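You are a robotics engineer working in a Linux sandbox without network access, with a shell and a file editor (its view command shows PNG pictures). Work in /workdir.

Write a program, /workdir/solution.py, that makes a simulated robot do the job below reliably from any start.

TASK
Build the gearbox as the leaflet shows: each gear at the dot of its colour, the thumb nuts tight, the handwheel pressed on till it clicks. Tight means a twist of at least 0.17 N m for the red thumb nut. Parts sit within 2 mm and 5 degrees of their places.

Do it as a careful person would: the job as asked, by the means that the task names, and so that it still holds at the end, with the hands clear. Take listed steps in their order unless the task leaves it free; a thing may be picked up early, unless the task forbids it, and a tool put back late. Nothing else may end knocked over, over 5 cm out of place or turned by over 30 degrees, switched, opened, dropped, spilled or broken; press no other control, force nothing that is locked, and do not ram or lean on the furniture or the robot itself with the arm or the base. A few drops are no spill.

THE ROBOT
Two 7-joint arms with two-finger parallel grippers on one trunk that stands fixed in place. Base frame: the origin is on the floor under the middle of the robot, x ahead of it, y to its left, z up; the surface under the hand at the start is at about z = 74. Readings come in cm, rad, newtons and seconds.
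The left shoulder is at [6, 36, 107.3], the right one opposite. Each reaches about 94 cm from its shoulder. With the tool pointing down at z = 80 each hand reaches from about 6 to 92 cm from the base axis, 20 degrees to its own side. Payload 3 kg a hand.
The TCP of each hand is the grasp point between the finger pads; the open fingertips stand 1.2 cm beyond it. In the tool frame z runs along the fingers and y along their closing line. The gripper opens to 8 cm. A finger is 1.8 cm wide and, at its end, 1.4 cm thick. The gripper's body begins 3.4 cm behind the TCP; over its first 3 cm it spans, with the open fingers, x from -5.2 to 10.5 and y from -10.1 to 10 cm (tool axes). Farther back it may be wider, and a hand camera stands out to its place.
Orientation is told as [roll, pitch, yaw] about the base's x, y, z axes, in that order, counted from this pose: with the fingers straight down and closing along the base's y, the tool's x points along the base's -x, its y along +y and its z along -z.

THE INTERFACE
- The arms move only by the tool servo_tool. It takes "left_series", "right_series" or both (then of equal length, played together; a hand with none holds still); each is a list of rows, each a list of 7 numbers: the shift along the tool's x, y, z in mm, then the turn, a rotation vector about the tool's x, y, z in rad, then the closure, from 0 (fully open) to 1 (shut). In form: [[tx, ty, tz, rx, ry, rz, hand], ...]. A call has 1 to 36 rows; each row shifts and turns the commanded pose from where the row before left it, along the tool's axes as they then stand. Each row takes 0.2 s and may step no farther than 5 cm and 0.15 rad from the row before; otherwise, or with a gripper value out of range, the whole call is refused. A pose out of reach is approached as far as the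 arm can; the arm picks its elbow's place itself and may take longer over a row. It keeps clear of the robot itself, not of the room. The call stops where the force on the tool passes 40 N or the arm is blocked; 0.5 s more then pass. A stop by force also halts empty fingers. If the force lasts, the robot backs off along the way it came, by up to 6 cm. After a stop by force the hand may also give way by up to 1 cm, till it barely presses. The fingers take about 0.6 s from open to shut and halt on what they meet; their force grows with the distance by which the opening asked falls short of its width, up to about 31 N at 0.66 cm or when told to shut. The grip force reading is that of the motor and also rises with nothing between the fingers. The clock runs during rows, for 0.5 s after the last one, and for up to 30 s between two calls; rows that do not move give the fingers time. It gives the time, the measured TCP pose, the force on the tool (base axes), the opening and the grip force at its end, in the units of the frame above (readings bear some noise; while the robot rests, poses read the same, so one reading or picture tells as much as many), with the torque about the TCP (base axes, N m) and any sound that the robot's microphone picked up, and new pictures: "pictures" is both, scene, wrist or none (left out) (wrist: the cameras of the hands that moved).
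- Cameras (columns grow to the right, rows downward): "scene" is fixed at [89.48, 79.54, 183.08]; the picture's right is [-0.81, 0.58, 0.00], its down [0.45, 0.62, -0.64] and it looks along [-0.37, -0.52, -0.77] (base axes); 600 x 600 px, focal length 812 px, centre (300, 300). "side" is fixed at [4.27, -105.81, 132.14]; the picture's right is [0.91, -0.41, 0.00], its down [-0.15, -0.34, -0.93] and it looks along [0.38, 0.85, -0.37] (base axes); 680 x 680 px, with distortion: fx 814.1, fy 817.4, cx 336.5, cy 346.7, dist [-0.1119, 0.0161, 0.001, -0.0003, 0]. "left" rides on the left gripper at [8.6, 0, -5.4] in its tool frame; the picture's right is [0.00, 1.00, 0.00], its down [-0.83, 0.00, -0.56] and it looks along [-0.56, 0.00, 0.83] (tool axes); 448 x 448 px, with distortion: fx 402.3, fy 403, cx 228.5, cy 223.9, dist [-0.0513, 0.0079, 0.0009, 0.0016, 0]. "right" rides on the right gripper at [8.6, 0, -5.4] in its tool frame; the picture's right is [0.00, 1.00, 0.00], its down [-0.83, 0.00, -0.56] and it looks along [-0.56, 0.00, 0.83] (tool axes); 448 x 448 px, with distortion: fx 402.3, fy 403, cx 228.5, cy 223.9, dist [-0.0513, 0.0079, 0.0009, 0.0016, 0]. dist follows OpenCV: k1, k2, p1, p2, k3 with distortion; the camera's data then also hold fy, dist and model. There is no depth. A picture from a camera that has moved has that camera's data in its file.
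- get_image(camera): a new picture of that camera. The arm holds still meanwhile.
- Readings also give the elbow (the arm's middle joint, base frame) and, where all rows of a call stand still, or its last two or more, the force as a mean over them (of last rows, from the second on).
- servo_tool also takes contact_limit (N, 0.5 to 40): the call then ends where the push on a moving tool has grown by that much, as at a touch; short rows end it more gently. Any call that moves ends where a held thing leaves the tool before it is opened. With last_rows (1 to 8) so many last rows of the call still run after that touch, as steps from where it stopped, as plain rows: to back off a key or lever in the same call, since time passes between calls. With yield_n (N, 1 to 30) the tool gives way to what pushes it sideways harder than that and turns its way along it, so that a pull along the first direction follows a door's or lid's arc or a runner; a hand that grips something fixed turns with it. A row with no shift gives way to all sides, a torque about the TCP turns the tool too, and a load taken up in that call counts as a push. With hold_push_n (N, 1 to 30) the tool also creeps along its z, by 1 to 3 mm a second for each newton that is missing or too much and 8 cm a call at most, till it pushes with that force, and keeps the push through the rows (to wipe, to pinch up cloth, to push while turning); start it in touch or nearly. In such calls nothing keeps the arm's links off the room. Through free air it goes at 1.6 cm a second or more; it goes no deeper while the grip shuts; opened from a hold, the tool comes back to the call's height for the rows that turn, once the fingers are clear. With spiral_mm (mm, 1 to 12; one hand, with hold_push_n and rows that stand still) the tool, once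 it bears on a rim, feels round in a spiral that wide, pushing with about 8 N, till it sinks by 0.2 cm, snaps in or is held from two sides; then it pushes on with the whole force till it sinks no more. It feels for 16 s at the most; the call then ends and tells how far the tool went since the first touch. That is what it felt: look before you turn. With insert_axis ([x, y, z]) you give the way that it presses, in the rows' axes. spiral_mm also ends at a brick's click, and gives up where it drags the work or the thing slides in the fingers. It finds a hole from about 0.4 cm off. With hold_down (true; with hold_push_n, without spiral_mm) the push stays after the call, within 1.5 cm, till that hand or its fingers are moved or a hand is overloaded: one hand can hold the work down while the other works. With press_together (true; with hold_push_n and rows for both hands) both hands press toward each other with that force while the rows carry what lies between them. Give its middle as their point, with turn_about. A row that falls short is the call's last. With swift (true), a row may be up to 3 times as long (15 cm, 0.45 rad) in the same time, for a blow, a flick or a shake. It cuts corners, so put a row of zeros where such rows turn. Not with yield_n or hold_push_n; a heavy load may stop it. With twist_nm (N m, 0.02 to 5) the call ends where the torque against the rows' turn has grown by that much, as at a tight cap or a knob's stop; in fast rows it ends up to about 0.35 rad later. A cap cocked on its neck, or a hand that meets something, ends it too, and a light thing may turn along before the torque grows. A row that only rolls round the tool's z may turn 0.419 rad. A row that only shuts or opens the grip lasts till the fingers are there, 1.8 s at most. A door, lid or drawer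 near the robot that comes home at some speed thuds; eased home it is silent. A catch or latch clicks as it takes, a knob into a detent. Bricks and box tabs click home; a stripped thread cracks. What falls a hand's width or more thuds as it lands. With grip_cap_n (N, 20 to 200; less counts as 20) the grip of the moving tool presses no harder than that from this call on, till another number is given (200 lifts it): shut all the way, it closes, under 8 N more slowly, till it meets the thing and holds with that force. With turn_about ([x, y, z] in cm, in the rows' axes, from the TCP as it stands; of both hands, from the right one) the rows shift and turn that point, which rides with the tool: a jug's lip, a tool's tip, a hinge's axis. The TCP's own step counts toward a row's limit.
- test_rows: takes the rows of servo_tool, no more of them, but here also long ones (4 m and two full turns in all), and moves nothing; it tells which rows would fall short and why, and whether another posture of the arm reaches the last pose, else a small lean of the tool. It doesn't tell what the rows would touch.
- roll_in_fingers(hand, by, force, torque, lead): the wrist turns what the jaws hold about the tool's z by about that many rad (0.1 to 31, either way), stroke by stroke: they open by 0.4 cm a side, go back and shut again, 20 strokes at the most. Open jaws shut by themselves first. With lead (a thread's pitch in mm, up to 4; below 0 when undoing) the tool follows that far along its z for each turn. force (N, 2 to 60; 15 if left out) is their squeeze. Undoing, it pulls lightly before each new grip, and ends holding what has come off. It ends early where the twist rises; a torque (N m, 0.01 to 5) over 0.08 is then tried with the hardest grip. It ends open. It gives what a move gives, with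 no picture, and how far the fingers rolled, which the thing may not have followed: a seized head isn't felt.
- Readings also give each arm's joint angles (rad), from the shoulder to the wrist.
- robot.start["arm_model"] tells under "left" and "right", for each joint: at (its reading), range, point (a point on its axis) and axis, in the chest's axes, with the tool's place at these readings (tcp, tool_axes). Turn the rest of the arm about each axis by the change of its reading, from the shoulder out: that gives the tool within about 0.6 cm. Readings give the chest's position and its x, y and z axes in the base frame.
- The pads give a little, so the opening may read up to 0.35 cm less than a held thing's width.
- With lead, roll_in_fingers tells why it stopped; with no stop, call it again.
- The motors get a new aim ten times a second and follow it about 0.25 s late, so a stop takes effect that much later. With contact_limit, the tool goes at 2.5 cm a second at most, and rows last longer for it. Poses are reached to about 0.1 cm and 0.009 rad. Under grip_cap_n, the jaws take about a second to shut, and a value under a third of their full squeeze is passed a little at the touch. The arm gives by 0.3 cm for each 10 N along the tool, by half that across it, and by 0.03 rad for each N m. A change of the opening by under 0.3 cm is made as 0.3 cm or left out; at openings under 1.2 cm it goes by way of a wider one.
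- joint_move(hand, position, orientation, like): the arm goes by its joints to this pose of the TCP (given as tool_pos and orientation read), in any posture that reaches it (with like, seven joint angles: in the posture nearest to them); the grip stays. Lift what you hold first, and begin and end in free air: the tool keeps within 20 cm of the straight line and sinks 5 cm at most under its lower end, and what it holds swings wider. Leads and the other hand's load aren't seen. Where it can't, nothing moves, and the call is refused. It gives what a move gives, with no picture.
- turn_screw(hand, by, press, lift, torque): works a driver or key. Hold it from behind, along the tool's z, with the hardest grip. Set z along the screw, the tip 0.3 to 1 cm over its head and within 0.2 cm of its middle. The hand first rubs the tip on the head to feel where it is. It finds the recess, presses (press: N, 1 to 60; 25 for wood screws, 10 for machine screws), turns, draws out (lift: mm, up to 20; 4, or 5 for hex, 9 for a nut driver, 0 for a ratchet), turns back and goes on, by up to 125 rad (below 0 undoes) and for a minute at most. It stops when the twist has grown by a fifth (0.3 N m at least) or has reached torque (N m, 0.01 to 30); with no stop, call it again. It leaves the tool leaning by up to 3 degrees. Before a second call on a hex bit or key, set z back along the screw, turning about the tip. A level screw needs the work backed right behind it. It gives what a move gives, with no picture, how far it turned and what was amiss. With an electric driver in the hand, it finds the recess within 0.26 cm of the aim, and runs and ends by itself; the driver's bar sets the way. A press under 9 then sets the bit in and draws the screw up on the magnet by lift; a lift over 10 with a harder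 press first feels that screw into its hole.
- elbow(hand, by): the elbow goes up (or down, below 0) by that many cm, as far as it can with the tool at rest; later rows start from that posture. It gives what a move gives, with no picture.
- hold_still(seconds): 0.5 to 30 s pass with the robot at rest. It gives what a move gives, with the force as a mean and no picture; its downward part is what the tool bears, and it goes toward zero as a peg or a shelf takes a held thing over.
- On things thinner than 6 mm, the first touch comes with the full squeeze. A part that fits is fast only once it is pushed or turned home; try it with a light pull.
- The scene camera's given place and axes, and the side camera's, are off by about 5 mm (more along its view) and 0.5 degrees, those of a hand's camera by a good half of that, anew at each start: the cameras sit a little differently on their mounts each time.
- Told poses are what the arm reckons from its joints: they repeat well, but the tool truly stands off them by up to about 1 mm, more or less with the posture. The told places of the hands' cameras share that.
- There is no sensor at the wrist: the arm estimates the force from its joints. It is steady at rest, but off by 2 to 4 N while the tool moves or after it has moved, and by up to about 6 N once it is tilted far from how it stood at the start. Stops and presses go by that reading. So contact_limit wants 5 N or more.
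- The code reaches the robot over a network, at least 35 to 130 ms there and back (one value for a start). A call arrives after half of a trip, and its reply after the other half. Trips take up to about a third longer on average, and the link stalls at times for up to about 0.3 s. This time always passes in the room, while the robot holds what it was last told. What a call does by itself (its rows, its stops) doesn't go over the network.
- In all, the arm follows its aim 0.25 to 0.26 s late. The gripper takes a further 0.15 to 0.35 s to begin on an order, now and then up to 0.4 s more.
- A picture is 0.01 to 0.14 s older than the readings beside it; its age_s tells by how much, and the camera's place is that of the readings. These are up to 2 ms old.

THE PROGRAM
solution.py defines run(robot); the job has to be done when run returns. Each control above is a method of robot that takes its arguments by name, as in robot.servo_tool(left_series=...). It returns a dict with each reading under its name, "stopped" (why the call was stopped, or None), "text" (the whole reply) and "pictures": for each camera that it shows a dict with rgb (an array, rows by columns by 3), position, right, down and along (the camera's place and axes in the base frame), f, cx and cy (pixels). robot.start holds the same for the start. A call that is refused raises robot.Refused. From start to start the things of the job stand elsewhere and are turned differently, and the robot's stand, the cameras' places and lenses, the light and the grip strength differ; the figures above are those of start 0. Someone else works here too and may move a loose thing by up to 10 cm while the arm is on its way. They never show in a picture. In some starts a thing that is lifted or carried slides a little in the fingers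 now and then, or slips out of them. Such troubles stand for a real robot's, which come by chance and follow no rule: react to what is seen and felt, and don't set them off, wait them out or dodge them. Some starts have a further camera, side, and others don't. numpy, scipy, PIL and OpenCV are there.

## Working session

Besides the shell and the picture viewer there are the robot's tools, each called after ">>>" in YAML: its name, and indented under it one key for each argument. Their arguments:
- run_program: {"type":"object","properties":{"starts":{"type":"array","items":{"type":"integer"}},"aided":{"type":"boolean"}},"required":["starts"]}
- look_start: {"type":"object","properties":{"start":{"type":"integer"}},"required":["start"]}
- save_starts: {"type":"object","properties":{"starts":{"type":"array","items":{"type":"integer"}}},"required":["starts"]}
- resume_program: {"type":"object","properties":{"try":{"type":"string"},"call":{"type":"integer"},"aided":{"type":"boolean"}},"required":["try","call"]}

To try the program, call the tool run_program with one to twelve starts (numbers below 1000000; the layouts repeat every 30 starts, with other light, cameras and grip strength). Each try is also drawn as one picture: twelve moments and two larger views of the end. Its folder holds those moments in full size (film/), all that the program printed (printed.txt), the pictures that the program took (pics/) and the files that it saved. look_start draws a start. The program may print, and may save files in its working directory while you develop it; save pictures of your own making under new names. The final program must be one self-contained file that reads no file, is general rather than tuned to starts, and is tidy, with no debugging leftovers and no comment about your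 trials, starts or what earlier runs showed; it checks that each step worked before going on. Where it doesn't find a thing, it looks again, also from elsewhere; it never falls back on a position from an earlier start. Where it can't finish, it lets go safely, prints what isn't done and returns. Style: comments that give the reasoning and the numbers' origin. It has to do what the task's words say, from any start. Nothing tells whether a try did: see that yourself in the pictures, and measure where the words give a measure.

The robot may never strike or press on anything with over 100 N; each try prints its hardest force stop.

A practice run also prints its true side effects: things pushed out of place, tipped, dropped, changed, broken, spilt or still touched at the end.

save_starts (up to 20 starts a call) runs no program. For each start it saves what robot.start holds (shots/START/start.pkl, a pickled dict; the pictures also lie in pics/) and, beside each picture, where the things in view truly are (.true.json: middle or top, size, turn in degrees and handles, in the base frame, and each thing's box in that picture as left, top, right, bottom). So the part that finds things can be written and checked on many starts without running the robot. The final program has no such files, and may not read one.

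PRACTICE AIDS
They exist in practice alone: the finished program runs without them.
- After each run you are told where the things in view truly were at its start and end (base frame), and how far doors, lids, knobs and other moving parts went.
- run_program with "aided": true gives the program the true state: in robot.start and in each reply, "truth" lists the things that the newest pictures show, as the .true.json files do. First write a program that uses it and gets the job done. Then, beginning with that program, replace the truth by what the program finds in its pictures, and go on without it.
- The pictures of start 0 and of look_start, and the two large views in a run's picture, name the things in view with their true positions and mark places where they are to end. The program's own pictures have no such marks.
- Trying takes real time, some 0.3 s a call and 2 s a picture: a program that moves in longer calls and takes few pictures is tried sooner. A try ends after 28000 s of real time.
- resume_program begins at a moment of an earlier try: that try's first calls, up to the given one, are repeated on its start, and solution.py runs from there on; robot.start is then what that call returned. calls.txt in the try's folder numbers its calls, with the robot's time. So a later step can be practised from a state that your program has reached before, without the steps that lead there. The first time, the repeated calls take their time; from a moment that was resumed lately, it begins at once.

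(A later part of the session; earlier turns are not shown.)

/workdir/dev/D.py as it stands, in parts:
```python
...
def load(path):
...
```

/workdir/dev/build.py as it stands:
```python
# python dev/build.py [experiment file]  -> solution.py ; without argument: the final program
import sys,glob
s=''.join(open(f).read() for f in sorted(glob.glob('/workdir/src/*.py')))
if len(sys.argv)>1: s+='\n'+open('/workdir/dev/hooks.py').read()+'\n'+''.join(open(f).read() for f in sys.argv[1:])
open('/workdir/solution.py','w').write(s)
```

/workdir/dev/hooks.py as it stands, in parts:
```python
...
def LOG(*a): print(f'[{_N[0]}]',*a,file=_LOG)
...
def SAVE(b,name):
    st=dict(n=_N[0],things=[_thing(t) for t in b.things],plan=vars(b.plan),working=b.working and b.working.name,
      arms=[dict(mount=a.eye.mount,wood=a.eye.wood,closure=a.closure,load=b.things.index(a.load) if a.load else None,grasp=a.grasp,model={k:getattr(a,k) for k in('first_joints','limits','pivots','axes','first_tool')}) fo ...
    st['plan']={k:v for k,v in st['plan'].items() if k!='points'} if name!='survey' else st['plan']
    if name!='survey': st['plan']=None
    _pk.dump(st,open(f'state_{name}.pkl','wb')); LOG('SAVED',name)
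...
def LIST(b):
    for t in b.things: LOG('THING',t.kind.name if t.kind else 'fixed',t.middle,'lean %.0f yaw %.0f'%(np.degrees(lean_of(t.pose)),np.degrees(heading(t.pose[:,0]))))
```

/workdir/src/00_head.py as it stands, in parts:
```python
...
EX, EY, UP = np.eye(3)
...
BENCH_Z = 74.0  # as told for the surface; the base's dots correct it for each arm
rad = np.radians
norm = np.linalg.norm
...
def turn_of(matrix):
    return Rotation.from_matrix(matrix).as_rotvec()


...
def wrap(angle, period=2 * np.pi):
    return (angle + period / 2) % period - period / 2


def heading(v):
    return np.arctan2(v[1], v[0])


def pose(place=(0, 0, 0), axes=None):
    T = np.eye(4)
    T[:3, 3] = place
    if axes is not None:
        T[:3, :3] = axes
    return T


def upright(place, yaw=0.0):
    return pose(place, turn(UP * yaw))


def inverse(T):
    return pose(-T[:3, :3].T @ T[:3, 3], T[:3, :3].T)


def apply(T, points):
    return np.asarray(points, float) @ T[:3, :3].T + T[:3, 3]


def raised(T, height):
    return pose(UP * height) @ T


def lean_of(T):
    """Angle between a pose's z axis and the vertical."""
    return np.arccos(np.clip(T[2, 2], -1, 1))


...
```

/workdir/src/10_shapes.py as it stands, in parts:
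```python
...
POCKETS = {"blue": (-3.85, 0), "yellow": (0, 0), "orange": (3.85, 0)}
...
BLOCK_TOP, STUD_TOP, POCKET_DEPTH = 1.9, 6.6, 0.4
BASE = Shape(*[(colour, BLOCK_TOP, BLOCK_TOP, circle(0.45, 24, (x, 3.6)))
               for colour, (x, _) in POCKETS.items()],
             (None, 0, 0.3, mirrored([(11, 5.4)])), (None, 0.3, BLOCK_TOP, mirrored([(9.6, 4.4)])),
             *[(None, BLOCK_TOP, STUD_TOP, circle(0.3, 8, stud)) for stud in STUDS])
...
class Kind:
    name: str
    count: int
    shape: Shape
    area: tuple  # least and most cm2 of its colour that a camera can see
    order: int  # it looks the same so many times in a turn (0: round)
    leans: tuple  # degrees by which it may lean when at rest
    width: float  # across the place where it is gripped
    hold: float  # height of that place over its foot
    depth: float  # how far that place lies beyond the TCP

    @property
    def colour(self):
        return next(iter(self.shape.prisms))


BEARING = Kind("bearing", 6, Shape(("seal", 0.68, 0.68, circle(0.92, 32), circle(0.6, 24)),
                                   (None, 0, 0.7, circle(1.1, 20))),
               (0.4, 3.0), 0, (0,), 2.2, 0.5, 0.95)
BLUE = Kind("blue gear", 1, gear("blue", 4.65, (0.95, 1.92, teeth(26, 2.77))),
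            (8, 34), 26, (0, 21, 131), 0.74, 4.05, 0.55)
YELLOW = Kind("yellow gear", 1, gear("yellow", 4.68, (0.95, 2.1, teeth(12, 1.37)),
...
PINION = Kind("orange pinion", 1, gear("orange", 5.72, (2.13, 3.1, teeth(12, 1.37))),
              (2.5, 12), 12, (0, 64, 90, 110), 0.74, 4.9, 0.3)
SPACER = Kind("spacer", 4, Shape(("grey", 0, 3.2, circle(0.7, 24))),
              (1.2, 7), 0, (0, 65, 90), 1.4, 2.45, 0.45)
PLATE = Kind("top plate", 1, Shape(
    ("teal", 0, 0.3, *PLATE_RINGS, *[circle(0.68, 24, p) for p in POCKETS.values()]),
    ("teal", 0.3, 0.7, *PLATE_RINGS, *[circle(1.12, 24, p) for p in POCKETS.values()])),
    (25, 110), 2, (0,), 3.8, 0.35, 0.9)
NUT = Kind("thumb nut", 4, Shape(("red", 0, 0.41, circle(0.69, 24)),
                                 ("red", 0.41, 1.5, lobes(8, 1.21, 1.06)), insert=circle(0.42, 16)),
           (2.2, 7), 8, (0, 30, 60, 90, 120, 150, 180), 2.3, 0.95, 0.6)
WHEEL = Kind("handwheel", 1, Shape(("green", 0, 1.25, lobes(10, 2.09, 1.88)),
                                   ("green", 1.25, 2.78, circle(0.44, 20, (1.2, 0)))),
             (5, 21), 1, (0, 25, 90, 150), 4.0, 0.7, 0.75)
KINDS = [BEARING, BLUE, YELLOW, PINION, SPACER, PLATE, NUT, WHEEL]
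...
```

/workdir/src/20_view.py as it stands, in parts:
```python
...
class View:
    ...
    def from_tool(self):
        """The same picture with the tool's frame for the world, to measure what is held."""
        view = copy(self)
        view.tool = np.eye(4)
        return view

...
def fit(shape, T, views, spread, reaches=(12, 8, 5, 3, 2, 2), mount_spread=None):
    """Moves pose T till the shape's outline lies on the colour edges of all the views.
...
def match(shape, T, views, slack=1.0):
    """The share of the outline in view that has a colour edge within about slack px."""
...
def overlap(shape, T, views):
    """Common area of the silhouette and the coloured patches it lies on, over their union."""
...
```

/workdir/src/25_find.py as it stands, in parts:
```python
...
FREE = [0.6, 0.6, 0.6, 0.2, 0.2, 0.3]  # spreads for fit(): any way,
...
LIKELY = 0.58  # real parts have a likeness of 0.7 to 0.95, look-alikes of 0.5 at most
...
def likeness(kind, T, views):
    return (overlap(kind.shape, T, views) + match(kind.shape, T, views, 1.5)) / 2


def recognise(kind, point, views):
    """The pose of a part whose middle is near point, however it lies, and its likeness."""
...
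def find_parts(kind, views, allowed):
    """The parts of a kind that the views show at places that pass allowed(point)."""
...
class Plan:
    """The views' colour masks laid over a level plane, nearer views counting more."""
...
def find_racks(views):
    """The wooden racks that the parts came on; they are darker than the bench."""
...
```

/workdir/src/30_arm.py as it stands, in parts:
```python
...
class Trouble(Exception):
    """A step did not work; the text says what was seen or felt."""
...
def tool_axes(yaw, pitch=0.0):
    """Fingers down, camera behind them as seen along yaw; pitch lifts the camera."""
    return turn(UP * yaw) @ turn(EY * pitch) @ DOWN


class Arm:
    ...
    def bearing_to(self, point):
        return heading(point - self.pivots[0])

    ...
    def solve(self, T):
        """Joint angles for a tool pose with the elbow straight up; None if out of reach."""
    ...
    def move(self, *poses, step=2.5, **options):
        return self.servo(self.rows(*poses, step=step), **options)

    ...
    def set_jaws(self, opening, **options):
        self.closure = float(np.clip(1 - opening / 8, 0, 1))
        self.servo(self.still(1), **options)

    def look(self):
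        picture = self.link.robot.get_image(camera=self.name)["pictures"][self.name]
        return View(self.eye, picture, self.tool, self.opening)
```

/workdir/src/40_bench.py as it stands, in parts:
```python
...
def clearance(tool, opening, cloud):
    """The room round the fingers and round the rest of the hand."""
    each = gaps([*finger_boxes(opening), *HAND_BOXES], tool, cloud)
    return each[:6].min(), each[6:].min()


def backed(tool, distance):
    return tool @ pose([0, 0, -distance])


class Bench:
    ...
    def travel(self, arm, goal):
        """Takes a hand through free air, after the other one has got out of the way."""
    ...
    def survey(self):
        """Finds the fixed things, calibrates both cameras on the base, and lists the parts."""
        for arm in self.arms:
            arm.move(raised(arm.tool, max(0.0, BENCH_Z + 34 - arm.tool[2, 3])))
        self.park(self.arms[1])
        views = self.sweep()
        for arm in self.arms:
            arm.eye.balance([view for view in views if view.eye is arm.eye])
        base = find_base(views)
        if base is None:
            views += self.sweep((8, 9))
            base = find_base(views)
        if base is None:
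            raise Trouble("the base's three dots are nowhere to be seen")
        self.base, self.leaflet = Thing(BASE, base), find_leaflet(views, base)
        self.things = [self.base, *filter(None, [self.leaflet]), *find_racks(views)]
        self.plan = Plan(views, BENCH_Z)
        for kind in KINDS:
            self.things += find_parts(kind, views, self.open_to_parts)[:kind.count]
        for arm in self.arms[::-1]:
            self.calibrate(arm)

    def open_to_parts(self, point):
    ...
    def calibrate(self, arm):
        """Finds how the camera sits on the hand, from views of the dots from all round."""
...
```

```bash
cd /workdir; python - <<'E'
p='/workdir/src/40_bench.py'; s=open(p).read()
s=s.replace('''        self.things = [self.base, *filter(None, [self.leaflet]), *find_racks(views)]
        self.plan = Plan(views, BENCH_Z)
        for kind in KINDS:
            self.things += find_parts(kind, views, self.open_to_parts)[:kind.count]
        for arm in self.arms[::-1]:
            self.calibrate(arm)
''','''        self.things = [self.base, *filter(None, [self.leaflet])]
        for arm in self.arms[::-1]:
            self.calibrate(arm)
        self.things += find_racks(views)
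        self.plan = Plan(views, BENCH_Z)
        for kind in KINDS:
            self.things += find_parts(kind, views, self.open_to_parts)[:kind.count]
''')
open(p,'w').write(s)
p='/workdir/src/10_shapes.py'; s=open(p).read()
s=s.replace('''    depth: float  # how far that place lies beyond the TCP
''','''    depth: float  # how far that place lies beyond the TCP
    slant: float  # degrees by which the hand may lean while it fits the part
''')
s=s.replace("2.2, 0.5, 0.95)","2.2, 0.5, 0.95, 8)").replace("4.05, 0.55)","4.05, 0.55, 24)").replace("4.9, 0.3)","4.9, 0.3, 24)").replace("2.45, 0.45)","2.45, 0.45, 24)").replace("0.35, 0.9)","0.35, 0.9, 14)").replace("0.95, 0.6)","0.95, 0.6, 4)").replace("0.7, 0.75)","0.7, 0.75, 8)")
open(p,'w').write(s)
E
cat > src/50_hands.py <<'E'

# ---------------------------------------------------------------- taking and carrying

JAW_ROOM = 1.0  # the jaws open this much wider than the part
HOVER = 5.0  # the last look is taken from this far before a grasp or a seat
PITCHES = (0, 6, 12, 20, 30, 40, 48, 56, 66, 80, 95, 110, 122, 132, 142)


def tilt_of(tool):
    """Angle between the fingers and straight down."""
    return np.pi - lean_of(tool)


class Hands(Bench):
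    def strain(self, arm, tool, opening, cloud):
        """The cost of working at a tool pose: little room, or the camera turned far round."""
        fingers, body = clearance(tool, opening, cloud)
        if fingers < 0.04 or body < 0.4:
            return np.inf
        round_about = wrap(heading(-tool[:3, 0]) - arm.bearing_to(tool[:3, 3]) + arm.side * 0.4)
        return 6 * (0.7 - min(fingers, 0.7)) + (2 - min(body, 2)) + 0.3 * abs(round_about)

    @staticmethod
    def reaches(arm, tool, rise=HOVER):
        return all(arm.solve(T) is not None for T in (tool, raised(tool, rise)))

    def placing(self, arm, kind, grasp, seat, spins=None):
        """The best turn about the seat's axis for putting a held part there: (cost, tool)."""
        if spins is None:
            spins = (0, np.pi) if kind is PLATE else rad(np.arange(0, 360, 10))
        lying = heading(grasp[:3, :3].T @ EY) - np.pi / 2 if kind is not PLATE else 0
        tools = [seat @ upright([0, 0, 0], spin + lying) @ inverse(grasp) for spin in spins]
        if tilt_of(tools[0]) > rad(kind.slant):
            return np.inf, None
        cloud = self.cloud(seat[:3, 3])
        cloud = cloud[(norm((cloud - seat[:3, 3])[:, :2], axis=1) > 0.7)]  # less what it goes on
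        costs = [self.strain(arm, raised(T, 0.3), kind.width + JAW_ROOM, cloud) for T in tools]
        for index in np.argsort(costs):
            if np.isfinite(costs[index]) and self.reaches(arm, tools[index], HOVER + 2):
                return costs[index], tools[index]
        return np.inf, None

    def grasping(self, arm, thing, seat):
        """The best grasp of a part, as its pose in the tool's frame: (cost, grasp).

        Best is along the part's axis. A grasp with which the part can't be fitted costs
        more, as the part must then be set down and taken anew.
        """
        kind, cloud = thing.kind, self.cloud(thing.middle)
        spins = (0, np.pi) if kind is PLATE else rad(np.arange(0, 360, 7.5))
        shifts = (0, 2, -2, 3.8, -3.8) if kind is PLATE else (0,)
        lobe = {NUT: np.pi / 4, WHEEL: np.pi / 5}.get(kind)
        best = (np.inf, None)
        for pitch in sorted({sign * p for p in PITCHES for sign in (1, -1)}, key=abs):
            price = abs(pitch) / 5
            if price > best[0]:
                break
            options = []
            for spin, shift, less in product(spins, shifts, (0, -0.25) if pitch else (0,)):
                grip = backed(pose([shift, 0, kind.hold], tool_axes(spin, rad(pitch))),
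                              min(kind.depth - less, 0.95))
                tool = thing.pose @ grip
                if tilt_of(tool) < rad(56) and abs(tool[2, 1]) < 0.42:
                    cost = self.strain(arm, tool, kind.width + JAW_ROOM, cloud) + abs(shift) / 3
                    if lobe:  # the pads should meet two lobes each, or the part turns
                        cost += abs(wrap(spin + np.pi / 2 - lobe / 2, lobe)) * 2
                    options.append((price + cost + 3 * abs(tool[2, 1]), tool))
            for cost, tool in sorted(options, key=lambda option: option[0]):
                if cost < best[0] and self.reaches(arm, tool) and all(
                        min(clearance(backed(tool, d), kind.width + JAW_ROOM, cloud)) > 0.04
                        for d in (1, 2.5, HOVER)):
                    grasp = inverse(tool) @ thing.pose
                    cost += min(self.placing(arm, kind, grasp, seat)[0], 12)
                    best = min(best, (cost, grasp), key=lambda option: option[0])
                    break
        return best

    def inspect(self, arm, thing):
        """Looks at a part from two sides and takes its pose from those pictures."""
        way = arm.bearing_to(thing.middle) - arm.side * rad(15)
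        distance = 17 + 1.1 * thing.shape.radius
        views = [self.view(arm, thing.middle, way + rad(aside), rad(50), distance, thing)
                 for aside in (-38, 38)]
        thing.pose, score = recognise(thing.kind, thing.middle, views)
        if score < LIKELY:
            raise Trouble(f"the {thing.kind.name} is not where it was seen")
        return views

    def settle(self, arm, goal, tolerance=0.03):
        """The joints stick a little, so what is left of a move is tried again."""
        for _ in range(3):
            if norm(arm.tool[:2, 3] - goal[:2, 3]) < tolerance:
                break
            arm.move(goal)

    def pick(self, arm, thing, grasp):
        kind = thing.kind
        arm.set_jaws(kind.width + JAW_ROOM + 1)
        self.travel(arm, backed(thing.pose @ inverse(grasp), HOVER))
        view = arm.look()
        thing.pose = fit(kind.shape, thing.pose, [view], [0.2, 0.2, 0.01, 0, 0, 0.02], (4, 3, 2, 2))
        if likeness(kind, thing.pose, [view]) < LIKELY - 0.1:
            raise Trouble(f"the {kind.name} has moved")
        tool = thing.pose @ inverse(grasp)
        arm.closure = 1 - (kind.width + JAW_ROOM) / 8
        arm.move(backed(tool, 2.5))
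        arm.move(tool, contact_limit=9)
        if norm(arm.tool[:3, 3] - tool[:3, 3]) > 0.25:
            arm.move(backed(tool, HOVER))
            raise Trouble(f"the hand met something on its way to the {kind.name}")
        arm.load, arm.grasp = thing, inverse(arm.tool) @ thing.pose
        arm.set_jaws(0)
        arm.move(raised(arm.tool, HOVER), step=1.0)
E
cat > dev/x1.py <<'E'
def deg(T): return np.degrees(turn_of(T[:3,:3]))
def inhand(arm,view,tag):
    k=arm.load.kind; v=view.from_tool(); g0=arm.grasp
    for name,sp in (('tight',[.2,.2,.01,0,0,.1]),('free',[.3,.3,.3,.1,.1,.2])):
        g=fit(k.shape,g0,[v],sp,(8,5,3,2,2)); h=[0,0,k.hold]
        LOG('INHAND',tag,name,'was',apply(g0,h),'now',apply(g,h),'turn',deg(g@inverse(g0)),'like %.2f %.2f'%(overlap(k.shape,g,[v]),match(k.shape,g,[v])))
        if name=='tight': out=g
    return out
def run(robot):
    b=Hands(robot); b.survey(); LIST(b); SAVE(b,'survey'); arm=b.arms[0]
    for n,(c,xy) in enumerate(POCKETS.items()):
        seat=lambda: b.base.pose@pose([*xy,BLOCK_TOP-POCKET_DEPTH])
        th=min([t for t in b.things if t.kind is BEARING and not t.fitted],key=lambda t:norm(t.middle-seat()[:3,3]))
        b.inspect(arm,th); LOG('PART',th.middle); cost,g=b.grasping(arm,th,seat()); LOG('cost',cost)
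        b.pick(arm,th,g); LOG('PART',th.middle); inhand(arm,arm.look(),'lift')
        cost,tool=b.placing(arm,BEARING,arm.grasp,seat()); rel=inverse(seat())@tool@arm.grasp
        b.travel(arm,raised(tool,6)); v=arm.look(); arm.grasp=inhand(arm,v,'hover')
        old=b.base.pose; b.base.pose=fit(BASE,old,[v],[.15,.15,0,0,0,.002],(4,3,2,2)); LOG('BASE moved',b.base.pose[:3,3]-old[:3,3],match(BASE,b.base.pose,[v]))
        tool=seat()@rel@inverse(arm.grasp); LOG('GOAL',tool[:3,3])
        arm.move(raised(tool,0.8)); b.settle(arm,raised(tool,0.8)); SAVE(b,f'above{n}')
        arm.move(raised(tool,-0.3),contact_limit=8); LOG('OFF',arm.tool[:3,3]-tool[:3,3]); arm.look()
        arm.set_jaws(3.2); arm.load=None; th.pose=seat(); th.fitted=True; arm.move(raised(arm.tool,6)); V=[arm.look()]
        V.append(b.view(arm,th.middle,arm.bearing_to(th.middle)+1,rad(45),18))
        P=fit(BEARING.shape,th.pose,V,FREE,(8,5,3,2,2)); LOG('RESULT',(inverse(seat())@P)[:3,3],np.degrees(lean_of(P)),match(BEARING.shape,P,V))
    SAVE(b,'bearings')
E
python dev/build.py dev/x1.py
```

```text
(no output)
```

>>> run_program:
  starts: [0]

```text
start 0: the program ran to its end; ended at 198 s after 153 calls; force stops 0; side effects: none; picture: runs/009_start0/film.png
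truly, at the start (base frame, cm): gearbox base middle [62.8, 5.8, 77.3], turned 90.0 degrees; orange pinion middle [46.1, 47.1, 76.9], turned -65.0 degrees; yellow double gear middle [60.8, 43.7, 76.4], turned 93.0 degrees; blue output gear middle [64.6, 28.2, 76.4], turned 32.0 degrees; ball bearing middle [40.4, 35.5, 76.4], turned -86.0 degrees; ball bearing middle [40.8, 30.1, 76.4], turned -86.0 degrees; ball bearing middle [41.2, 24.7, 76.4], turned -86.0 degrees; ball bearing middle [35.0, 35.1, 76.4], turned -86.0 degrees; ball bearing middle [35.4, 29.7, 76.4], turned -86.0 degrees; ball bearing middle [35.8, 24.3, 76.4], turned -86.0 degrees; white spacer middle [46.8, -28.2, 75.6], turned 173.0 degrees; white spacer middle [34.0, -12.9, 75.6], turned 138.0 degrees; white spacer middle [37.9, -17.5, 75.6], turned 160.0 degrees; white spacer middle [57.8, -26.1, 77.0], turned -140.0 degrees; teal top plate middle [44.5, 12.9, 75.3], turned -169.0 degrees; red thumb nut middle [66.9, -8.8, 74.7], turned 89.0 degrees
truly, at the end (base frame, cm): gearbox base middle [62.8, 5.8, 77.3], turned 90.0 degrees; orange pinion middle [46.1, 47.1, 76.9], turned -65.0 degrees; yellow double gear middle [60.8, 43.7, 76.4], turned 93.0 degrees; blue output gear middle [64.6, 28.2, 76.4], turned 32.0 degrees; ball bearing middle [40.4, 35.5, 76.4], turned -85.0 degrees; ball bearing middle [62.8, 2.0, 76.1], turned -133.0 degrees; ball bearing middle [62.7, 9.7, 76.1], turned -129.0 degrees; ball bearing middle [35.0, 35.1, 76.4], turned -85.0 degrees; ball bearing middle [35.4, 29.7, 76.4], turned -85.0 degrees; ball bearing middle [62.8, 5.8, 76.0], turned -84.0 degrees; white spacer middle [46.8, -28.2, 75.6], turned 173.0 degrees; white spacer middle [34.0, -12.9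, 75.6], turned 138.0 degrees; white spacer middle [37.9, -17.5, 75.6], turned 160.0 degrees; white spacer middle [57.8, -26.1, 77.0], turned -140.0 degrees; teal top plate middle [44.5, 12.9, 75.3], turned -169.0 degrees; red thumb nut middle [66.9, -8.8, 74.7], turned 89.0 degrees
```

```bash
cd /workdir
sed -n '/THING/,$p' runs/009_start0/log.txt | grep -v "joint\|look\|THING" | sed 's/ T \[[^]]*\]//' | cut -c1-210
```

```text
[73] SAVED survey
[77] PART [41.104 24.692 76.338]
[77] cost 6.119595721869659
[78]     servo l 1  t 104.3 p [38.66, 24.28, 85.54] [0.0, -0.099, 0.092] F [1.3, 0.9, 0.6] w 4.2 0.1 
[81]     servo l 1  t 107.9 p [41.03, 24.72, 79.97] [0.0, 0.0, -0.82] F [0.1, -0.8, 0.5] w 3.21 0.0 
[82]     servo l 2 {'contact_limit': 9} t 109.5 p [41.26, 24.68, 77.42] [-0.002, 0.002, -0.829] F [-0.4, 0.2, 1.7] w 3.21 0.1 
[83]     servo l 1  t 110.6 p [41.24, 24.69, 77.41] [-0.002, 0.002, -0.829] F [-0.4, 0.1, 1.8] w 2.04 31.3 
[84]     servo l 6  t 112.4 p [41.13, 24.69, 82.39] [-0.002, 0.002, -0.829] F [0.4, -0.7, -0.4] w 2.04 31.0 
[84] PART [41.11  24.697 76.339]
[85] INHAND lift tight was [ 0.113 -0.097  0.931] now [0.031 0.021 0.916] turn [-0.    -0.     1.704] like 0.88 0.83
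[85] INHAND lift free was [ 0.113 -0.097  0.931] now [-0.026  0.022  0.954] turn [ 0.028 -1.939 -2.588] like 0.89 0.95
[86]     servo l 3  t 113.9 p [41.21, 24.65, 88.96] [-0.002, 0.003, -0.827] F [0.4, -1.0, 0.4] w 2.04 30.6 
[88]     servo l 3  t 117.2 p [62.72, 9.59, 82.86] [-0.008, 0.005, -1.573] F [-0.1, -0.3, 0.2] w 2.04 30.7 
[89] INHAND hover tight was [ 0.113 -0.097  0.931] now [0.026 0.029 0.916] turn [-0.    -0.     0.458] like 0.86 0.85
[89] INHAND hover free was [ 0.113 -0.097  0.931] now [-0.033  0.03   0.956] turn [-0.415 -1.824 -2.603] like 0.83 0.93
[89] BASE moved [-0.005 -0.003  0.   ] 0.8388795143642502
[89] GOAL [62.653  9.634 76.843]
[90]     servo l 3  t 118.5 p [62.69, 9.62, 77.7] [0.0, -0.002, -1.564] F [0.1, 0.0, 1.7] w 2.04 30.9 
[91]     servo l 1  t 119.3 p [62.6, 9.68, 77.59] [0.003, 0.005, -1.564] F [0.6, -0.4, 1.0] w 2.04 31.3 
[92]     servo l 1  t 120.0 p [62.68, 9.62, 77.6] [-0.007, 0.003, -1.564] F [1.0, -0.5, 0.8] w 2.04 30.7 
[93]     servo l 1  t 120.8 p [62.66, 9.63, 77.61] [0.0, -0.002, -1.564] F [1.1, -0.8, 0.6] w 2.04 31.2 
[93] SAVED above0
[94]     servo l 1 {'contact_limit': 8} t 122.1 p [62.65, 9.63, 77.06] [0.0, 0.004, -1.564] F [0.6, 0.0, 1.2] w 2.04 31.2 stopped in row 1 (left hand): the force on the tool changed by as much as was asked; the
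[94] OFF [-0.003 -0.004  0.217]
[96]     servo l 1  t 123.1 p [62.64, 9.63, 77.06] [0.0, 0.004, -1.564] F [0.6, 0.2, 1.0] w 3.25 0.1 
[97]     servo l 3  t 124.3 p [62.62, 9.66, 83.01] [0.0, 0.004, -1.564] F [0.3, -1.1, -0.9] w 3.25 0.1 
[100] RESULT [-0.056 -0.025  0.215] 0.3644837242764371 0.9482145304417222
[104] PART [35.81  24.311 76.312]
[104] cost 5.604774610450157
[105]     servo l 1  t 138.0 p [35.2, 24.09, 85.84] [0.0, 0.11, 0.028] F [0.3, -0.8, 0.9] w 4.26 0.0 
[108]     servo l 2  t 141.4 p [35.8, 24.32, 79.93] [0.0, -0.005, -0.847] F [0.4, -0.2, 1.3] w 3.25 0.1 
[109]     servo l 2 {'contact_limit': 9} t 142.9 p [35.9, 24.28, 77.38] [-0.002, 0.002, -0.839] F [0.2, 0.1, 0.5] w 3.25 0.0 
[110]     servo l 1  t 144.1 p [35.89, 24.24, 77.37] [0.005, 0.007, -0.838] F [0.4, 0.5, 0.5] w 2.09 31.3 
[111]     servo l 6  t 145.8 p [35.84, 24.32, 82.3] [0.005, 0.007, -0.836] F [0.3, -0.4, -0.4] w 2.09 31.0 
[111] PART [35.86  24.278 76.314]
[112] INHAND lift tight was [ 0.024 -0.029  0.916] now [-0.027  0.02   0.899] turn [-0.     0.     1.492] like 0.86 0.80
[112] INHAND lift free was [ 0.024 -0.029  0.916] now [-0.004  0.019  0.881] turn [ 0.625 -1.361  2.72 ] like 0.84 0.92
[113]     servo l 3  t 147.3 p [35.78, 24.38, 89.09] [-0.002, 0.003, -0.837] F [-0.3, -0.2, -1.0] w 2.09 30.4 
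[115]     servo l 3  t 151.1 p [62.75, 5.8, 82.9] [-0.004, -0.002, -0.854] F [-1.1, -0.4, 0.6] w 2.09 31.3 
[116] INHAND hover tight was [ 0.024 -0.029  0.916] now [-0.017  0.02   0.901] turn [0.    0.    1.862] like 0.88 0.83
[116] INHAND hover free was [ 0.024 -0.029  0.916] now [0.023 0.018 0.872] turn [ 0.926 -1.039  1.292] like 0.88 0.93
[116] BASE moved [-0.027  0.037  0.   ] 0.729733886071329
[116] GOAL [62.655  5.847 76.828]
[117]     servo l 3  t 153.1 p [62.66, 5.88, 77.56] [0.002, 0.004, -0.817] F [0.3, -0.5, 0.7] w 2.09 31.5 
[118]     servo l 1  t 153.9 p [62.66, 5.87, 77.58] [0.002, 0.004, -0.817] F [0.2, -0.5, 0.7] w 2.09 31.5 
[118] SAVED above1
[119]     servo l 1 {'contact_limit': 8} t 155.2 p [62.8, 5.83, 77.07] [-0.007, 0.002, -0.817] F [-0.4, -1.0, 0.9] w 2.09 31.4 stopped in row 1 (left hand): the force on the tool changed by as much as was asked
[119] OFF [ 0.145 -0.017  0.242]
[121]     servo l 1  t 156.4 p [62.71, 5.9, 77.07] [-0.007, 0.002, -0.817] F [0.3, -1.2, 0.4] w 3.19 0.0 
[122]     servo l 3  t 157.5 p [62.7, 5.85, 83.05] [-0.007, 0.0, -0.817] F [0.7, -0.1, 0.2] w 3.19 0.1 
[125] RESULT [0.014 0.069 0.053] 6.32549263648617 0.9421445774218956
[129] PART [40.744 30.119 76.363]
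[129] cost 6.1016989980455065
[130]     servo l 1  t 172.2 p [40.32, 29.81, 85.72] [-0.002, 0.112, 0.236] F [0.7, -1.0, -0.2] w 4.19 0.1 
[133]     servo l 1  t 175.5 p [40.71, 30.15, 79.93] [-0.002, 0.002, -0.724] F [-0.1, -0.2, 0.8] w 3.19 0.1 
[134]     servo l 1 {'contact_limit': 9} t 177.2 p [40.77, 30.13, 77.5] [-0.002, 0.002, -0.724] F [0.1, -0.6, 1.1] w 3.19 0.0 
[135]     servo l 1  t 178.3 p [40.77, 30.14, 77.5] [-0.002, 0.002, -0.724] F [0.0, -0.7, 1.1] w 2.04 30.9 
[136]     servo l 6  t 180.1 p [40.8, 30.11, 82.45] [-0.002, 0.004, -0.724] F [0.4, -0.5, -0.8] w 2.04 30.8 
[136] PART [40.764 30.101 76.364]
[137] INHAND lift tight was [-0.017 -0.024  0.986] now [-0.032  0.023  0.985] turn [ 0.     0.    -0.327] like 0.91 0.92
[137] INHAND lift free was [-0.017 -0.024  0.986] now [-0.115  0.02   1.044] turn [ 1.108 -0.937  0.272] like 0.91 0.95
[138]     servo l 3  t 181.6 p [40.75, 30.1, 88.99] [0.0, 0.0, -0.724] F [-0.6, -0.6, -1.1] w 2.04 31.2 
[140]     servo l 3  t 185.3 p [62.66, 1.98, 82.92] [-0.004, 0.0, -1.565] F [0.9, 0.7, 1.0] w 2.04 30.8 
[141] INHAND hover tight was [-0.017 -0.024  0.986] now [-0.047  0.025  0.982] turn [ 0.    -0.    -0.088] like 0.84 0.92
[141] INHAND hover free was [-0.017 -0.024  0.986] now [-0.105  0.026  1.024] turn [ 0.463 -0.716 -1.362] like 0.84 0.92
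[141] BASE moved [ 0.047 -0.023  0.   ] 0.8886951850120907
[141] GOAL [62.728  2.021 76.909]
[142]     servo l 3  t 186.6 p [62.79, 2.05, 77.69] [-0.004, 0.0, -1.565] F [-0.2, -0.8, 1.1] w 2.04 30.4 
[143]     servo l 1  t 187.3 p [62.69, 2.02, 77.7] [-0.004, 0.0, -1.565] F [0.2, -0.4, 0.8] w 2.04 31.1 
[144]     servo l 1  t 188.1 p [62.7, 2.03, 77.7] [0.002, 0.007, -1.566] F [-0.1, 0.0, 0.5] w 2.04 31.1 
[144] SAVED above2
[145]     servo l 1 {'contact_limit': 8} t 189.3 p [62.75, 1.98, 77.08] [-0.002, 0.002, -1.56] F [0.6, -0.5, 0.7] w 2.04 31.1 stopped in row 1 (left hand): the force on the tool changed by as much as was asked;
[145] OFF [ 0.022 -0.041  0.171]
[147]     servo l 1  t 190.6 p [62.74, 1.98, 77.08] [-0.002, 0.002, -1.56] F [0.3, -0.1, 0.8] w 3.23 0.0 
[148]     servo l 3  t 191.9 p [62.74, 2.05, 83.04] [-0.005, 0.005, -1.56] F [1.3, -1.5, -0.4] w 3.23 0.0 
[150]     servo l 3  t 193.2 p [62.73, 2.0, 89.05] [-0.005, 0.005, -1.56] F [0.6, -1.1, 0.0] w 3.23 0.0 
[152]     servo l 2  t 198.1 p [60.14, 0.47, 84.58] [0.002, -0.179, 0.461] F [0.8, -0.5, 0.7] w 3.23 0.0 
[153] RESULT [-0.007 -0.006  0.149] 1.1285516278326815 0.919865094168104
[153] SAVED bearings
```

```bash
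cd /workdir && ls && wc -l src/*.py dev/*.py && cat src/00_head.py src/10_shapes.py
```

```text
dev
pics
runs
shots
solution.py
src
start0
v
   93 src/00_head.py
  162 src/10_shapes.py
  263 src/20_view.py
  175 src/25_find.py
  126 src/30_arm.py
  182 src/40_bench.py
  113 src/50_hands.py
   87 dev/D.py
    5 dev/build.py
   46 dev/cal0.py
   44 dev/hooks.py
   32 dev/lib0.py
   89 dev/lib1.py
   27 dev/meas.py
   15 dev/mont.py
    8 dev/t.py
   25 dev/x1.py
    6 dev/x_survey.py
 1498 total
"""Builds the rewinder gearbox in the order of its leaflet.

Bearings into the base; blue, yellow and orange gear; spacers; top plate; bearings into
the plate; thumb nuts; handwheel. Everything is found with the two hand cameras, by
fitting the parts' outlines to the pictures. Each part is looked at before the grasp, in
the fingers, and again where it was put.

Lengths are in cm, angles in rad and forces in N, all in the base frame. A pose is a
4 x 4 matrix. The parts' sizes were measured in calibrated close-up pictures.
"""
from copy import copy
from dataclasses import dataclass
from functools import cached_property
from itertools import combinations, product

import cv2
import numpy as np
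from scipy.spatial import cKDTree
from scipy.spatial.transform import Rotation

# ---------------------------------------------------------------- geometry

EX, EY, UP = np.eye(3)
DOWN = np.diag([-1.0, 1.0, -1.0])  # the tool's axes at orientation [0, 0, 0]
BENCH_Z = 74.0  # as told for the surface; the base's dots correct it for each arm
rad = np.radians
norm = np.linalg.norm


def turn(vector):
    return cv2.Rodrigues(np.asarray(vector, float))[0]


def turn_of(matrix):
    return Rotation.from_matrix(matrix).as_rotvec()


def swing(a, b):
    """The smallest turn, as a vector, that takes the direction a into b."""
    axis = np.cross(a, b)
    if norm(axis) < 1e-9:
        return np.zeros(3) if a @ b > 0 else np.pi * unit(np.cross(a, [0.6, 0.8, 0.1]))
    return unit(axis) * np.arctan2(norm(axis), a @ b)


def unit(v):
    return v / np.maximum(norm(v, axis=-1, keepdims=True), 1e-12)


def wrap(angle, period=2 * np.pi):
    return (angle + period / 2) % period - period / 2


def heading(v):
    return np.arctan2(v[1], v[0])


def pose(place=(0, 0, 0), axes=None):
    T = np.eye(4)
    T[:3, 3] = place
    if axes is not None:
        T[:3, :3] = axes
    return T


def upright(place, yaw=0.0):
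    return pose(place, turn(UP * yaw))


def inverse(T):
    return pose(-T[:3, :3].T @ T[:3, 3], T[:3, :3].T)


def apply(T, points):
    return np.asarray(points, float) @ T[:3, :3].T + T[:3, 3]


def raised(T, height):
    return pose(UP * height) @ T


def lean_of(T):
    """Angle between a pose's z axis and the vertical."""
    return np.arccos(np.clip(T[2, 2], -1, 1))


def circle(radius, count=40, centre=(0, 0)):
    a = np.arange(count) * 2 * np.pi / count
    return np.c_[np.cos(a), np.sin(a)] * radius + centre


def at_height(ring, z):
    return np.c_[ring, np.full(len(ring), z)]

# ---------------------------------------------------------------- the things of the job

def toothed(count, profile):
    """A ring that repeats a profile of (share of the pitch, radius) pairs."""
    share, radius = np.tile(np.array(profile, float), (count, 1)).T
    a = (np.repeat(np.arange(count), len(profile)) + share) * 2 * np.pi / count
    return np.c_[np.cos(a), np.sin(a)] * radius[:, None]


def teeth(count, radius):
    """A gear's rim, with a tooth on the x axis."""
    return toothed(count, [(-0.3, radius - 0.39), (-0.09, radius), (0.09, radius),
                           (0.3, radius - 0.39)])


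def lobes(count, outer, inner):
    """A knob's rim, with a lobe on the x axis."""
    share = np.arange(6) / 6
    return toothed(count, np.c_[share, inner + (outer - inner) * np.cos(np.pi * share) ** 2])


def polygon(corners):
    """A ring through the corners, in steps short enough to follow the lens's bending."""
    pairs = zip(np.array(corners, float), np.roll(corners, -1, 0))
    return np.concatenate([np.linspace(a, b, int(norm(b - a) / 0.5) + 1, endpoint=False)
                           for a, b in pairs])


def mirrored(quarter, centre=(0, 0)):
    """The ring that has these corners (from the x axis to the y axis) in each quadrant."""
    half = list(quarter) + [(-x, y) for x, y in quarter[::-1]]
    return polygon(half + [(-x, -y) for x, y in half]) + centre


class Shape:
    """Prisms along a thing's own z axis: (colour, from z, to z, outline, holes...).

    Prisms of colour None can't be told from their background and only count as
    obstacles. An insert is a disc of another colour on both ends of the thing.
    """

    def __init__(self, *prisms, insert=None):
        self.prisms, self.insert = {}, insert
        walls, tops = {}, []
        for colour, low, high, *rings in prisms:
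            self.prisms.setdefault(colour, []).append(
                [np.array([at_height(ring, z) for z in sorted({low, high})]) for ring in rings])
            levels = np.linspace(low, high, int((high - low) / 0.4 + 1.99))
            walls.setdefault(colour, []).extend(at_height(r, z) for r in rings for z in levels)
            rim = rings[0].astype(np.float32)
            grid = product(*[np.arange(a + 0.3, b, 0.6) for a, b in zip(rim.min(0), rim.max(0))])
            tops += [(*p, high) for p in grid if cv2.pointPolygonTest(rim, p, False) > 0]
        self.prisms.pop(None, None)
        self.walls = {colour: np.concatenate(points) for colour, points in walls.items()}
        self.cloud = np.concatenate([*self.walls.values(), np.reshape(tops, (-1, 3))])
        self.ends = self.cloud[:, 2].min(), self.cloud[:, 2].max()
        self.middle = UP * np.mean(self.ends)
        self.radius = norm(self.cloud - self.middle, axis=1).max()

    def facing_insert(self, viewpoint):
        """The insert's ring as seen from a point in the thing's own frame (may be empty)."""
        beyond = viewpoint[2] - self.middle[2]
        if self.insert is None or abs(beyond) < np.ptp(self.ends):
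            return np.zeros((0, 3))
        return at_height(self.insert, self.ends[int(beyond > 0)])


def gear(colour, length, *levels):
    """Journals of radius 0.37 at both ends, a collar between, and the toothed levels."""
    return Shape((colour, 0, length, circle(0.37, 20)), (colour, 0.6, 3.3, circle(0.57, 20)),
                 *[(colour, *level) for level in levels])


# The base's frame: origin on the bench, x from the blue dot to the orange, dots toward +y.
POCKETS = {"blue": (-3.85, 0), "yellow": (0, 0), "orange": (3.85, 0)}
STUDS = list(product((-7.8, 7.8), (-2.7, 2.7)))
BLOCK_TOP, STUD_TOP, POCKET_DEPTH = 1.9, 6.6, 0.4
BASE = Shape(*[(colour, BLOCK_TOP, BLOCK_TOP, circle(0.45, 24, (x, 3.6)))
               for colour, (x, _) in POCKETS.items()],
             (None, 0, 0.3, mirrored([(11, 5.4)])), (None, 0.3, BLOCK_TOP, mirrored([(9.6, 4.4)])),
             *[(None, BLOCK_TOP, STUD_TOP, circle(0.3, 8, stud)) for stud in STUDS])
PLATE_RINGS = [mirrored([(9.2, 3.58), (8.98, 3.8), (6.62, 3.8), (6.4, 3.58), (6.4, 1.9)]),
               *[circle(0.36, 16, stud) for stud in STUDS]]
RACK_TOP = 1.4
RACKS = [Shape(("rack", 0, RACK_TOP, mirrored([(11.1, 3.5)]))),
         Shape(("rack", 0, RACK_TOP, mirrored([(10.1, 4.8)])),
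               *[(None, RACK_TOP, 2.3, circle(0.25, 6, (x, y)))
                 for x in (-8.1, -2.7, 2.7, 8.1) for y in (-2.4, 2.4)]),
         Shape(("rack", 0, RACK_TOP, mirrored([(7.5, 4.8)]))),
         Shape(("rack", 0, RACK_TOP, mirrored([(8.4, 4.2), (7.2, 4.2), (7.2, 0.6)])))]
# The leaflet is an A3 sheet that leans back by 30 degrees; origin mid-way on its lower edge.
LEAFLET = Shape(("grey", 0, 0, mirrored([(14.85, 21)], (14.85, 0))))
LEAFLET_SLOPE = pose(UP * 0.3, turn(-EY * rad(60)))


@dataclass(eq=False)
class Kind:
    name: str
    count: int
    shape: Shape
    area: tuple  # least and most cm2 of its colour that a camera can see
    order: int  # it looks the same so many times in a turn (0: round)
    leans: tuple  # degrees by which it may lean when at rest
    width: float  # across the place where it is gripped
    hold: float  # height of that place over its foot
    depth: float  # how far that place lies beyond the TCP
    slant: float  # degrees by which the hand may lean while it fits the part

    @property
    def colour(self):
        return next(iter(self.shape.prisms))


BEARING = Kind("bearing", 6, Shape(("seal", 0.68, 0.68, circle(0.92, 32), circle(0.6, 24)),
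                                   (None, 0, 0.7, circle(1.1, 20))),
               (0.4, 3.0), 0, (0,), 2.2, 0.5, 0.95, 8)
BLUE = Kind("blue gear", 1, gear("blue", 4.65, (0.95, 1.92, teeth(26, 2.77))),
            (8, 34), 26, (0, 21, 131), 0.74, 4.05, 0.55, 24)
YELLOW = Kind("yellow gear", 1, gear("yellow", 4.68, (0.95, 2.1, teeth(12, 1.37)),
                                     (2.13, 3.1, teeth(26, 2.77))),
              (8, 34), 26, (0, 41, 147), 0.74, 4.05, 0.55, 24)
PINION = Kind("orange pinion", 1, gear("orange", 5.72, (2.13, 3.1, teeth(12, 1.37))),
              (2.5, 12), 12, (0, 64, 90, 110), 0.74, 4.9, 0.3, 24)
SPACER = Kind("spacer", 4, Shape(("grey", 0, 3.2, circle(0.7, 24))),
              (1.2, 7), 0, (0, 65, 90), 1.4, 2.45, 0.45, 24)
PLATE = Kind("top plate", 1, Shape(
    ("teal", 0, 0.3, *PLATE_RINGS, *[circle(0.68, 24, p) for p in POCKETS.values()]),
    ("teal", 0.3, 0.7, *PLATE_RINGS, *[circle(1.12, 24, p) for p in POCKETS.values()])),
    (25, 110), 2, (0,), 3.8, 0.35, 0.9, 14)
NUT = Kind("thumb nut", 4, Shape(("red", 0, 0.41, circle(0.69, 24)),
                                 ("red", 0.41, 1.5, lobes(8, 1.21, 1.06)), insert=circle(0.42, 16)),
           (2.2, 7), 8, (0, 30, 60, 90, 120, 150, 180), 2.3, 0.95, 0.6, 4)
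WHEEL = Kind("handwheel", 1, Shape(("green", 0, 1.25, lobes(10, 2.09, 1.88)),
                                   ("green", 1.25, 2.78, circle(0.44, 20, (1.2, 0)))),
             (5, 21), 1, (0, 25, 90, 150), 4.0, 0.7, 0.75, 8)
KINDS = [BEARING, BLUE, YELLOW, PINION, SPACER, PLATE, NUT, WHEEL]


@dataclass(eq=False)
class Thing:
    shape: Shape
    pose: np.ndarray
    kind: Kind = None  # None for what stands fixed
    fitted: bool = False  # it is in its place in the gearbox

    @property
    def middle(self):
        return apply(self.pose, self.shape.middle)

    @property
    def cloud(self):
        return apply(self.pose, self.shape.cloud)


def finger_boxes(opening):
    """Both fingers in the tool's frame, each a pad and a stem that slants outward."""
    for near, far, wide, top, bottom in ((0, 1.4, 0.9, -0.7, 1.2), (0.7, 2.0, 1.0, -1.7, -0.6),
                                         (1.2, 2.7, 1.05, -3.4, -1.7)):
        for side in (1, -1):
            a, b = sorted(side * (opening / 2 + d) for d in (near, far))
            yield np.array([-wide, a, top]), np.array([wide, b, bottom])
```

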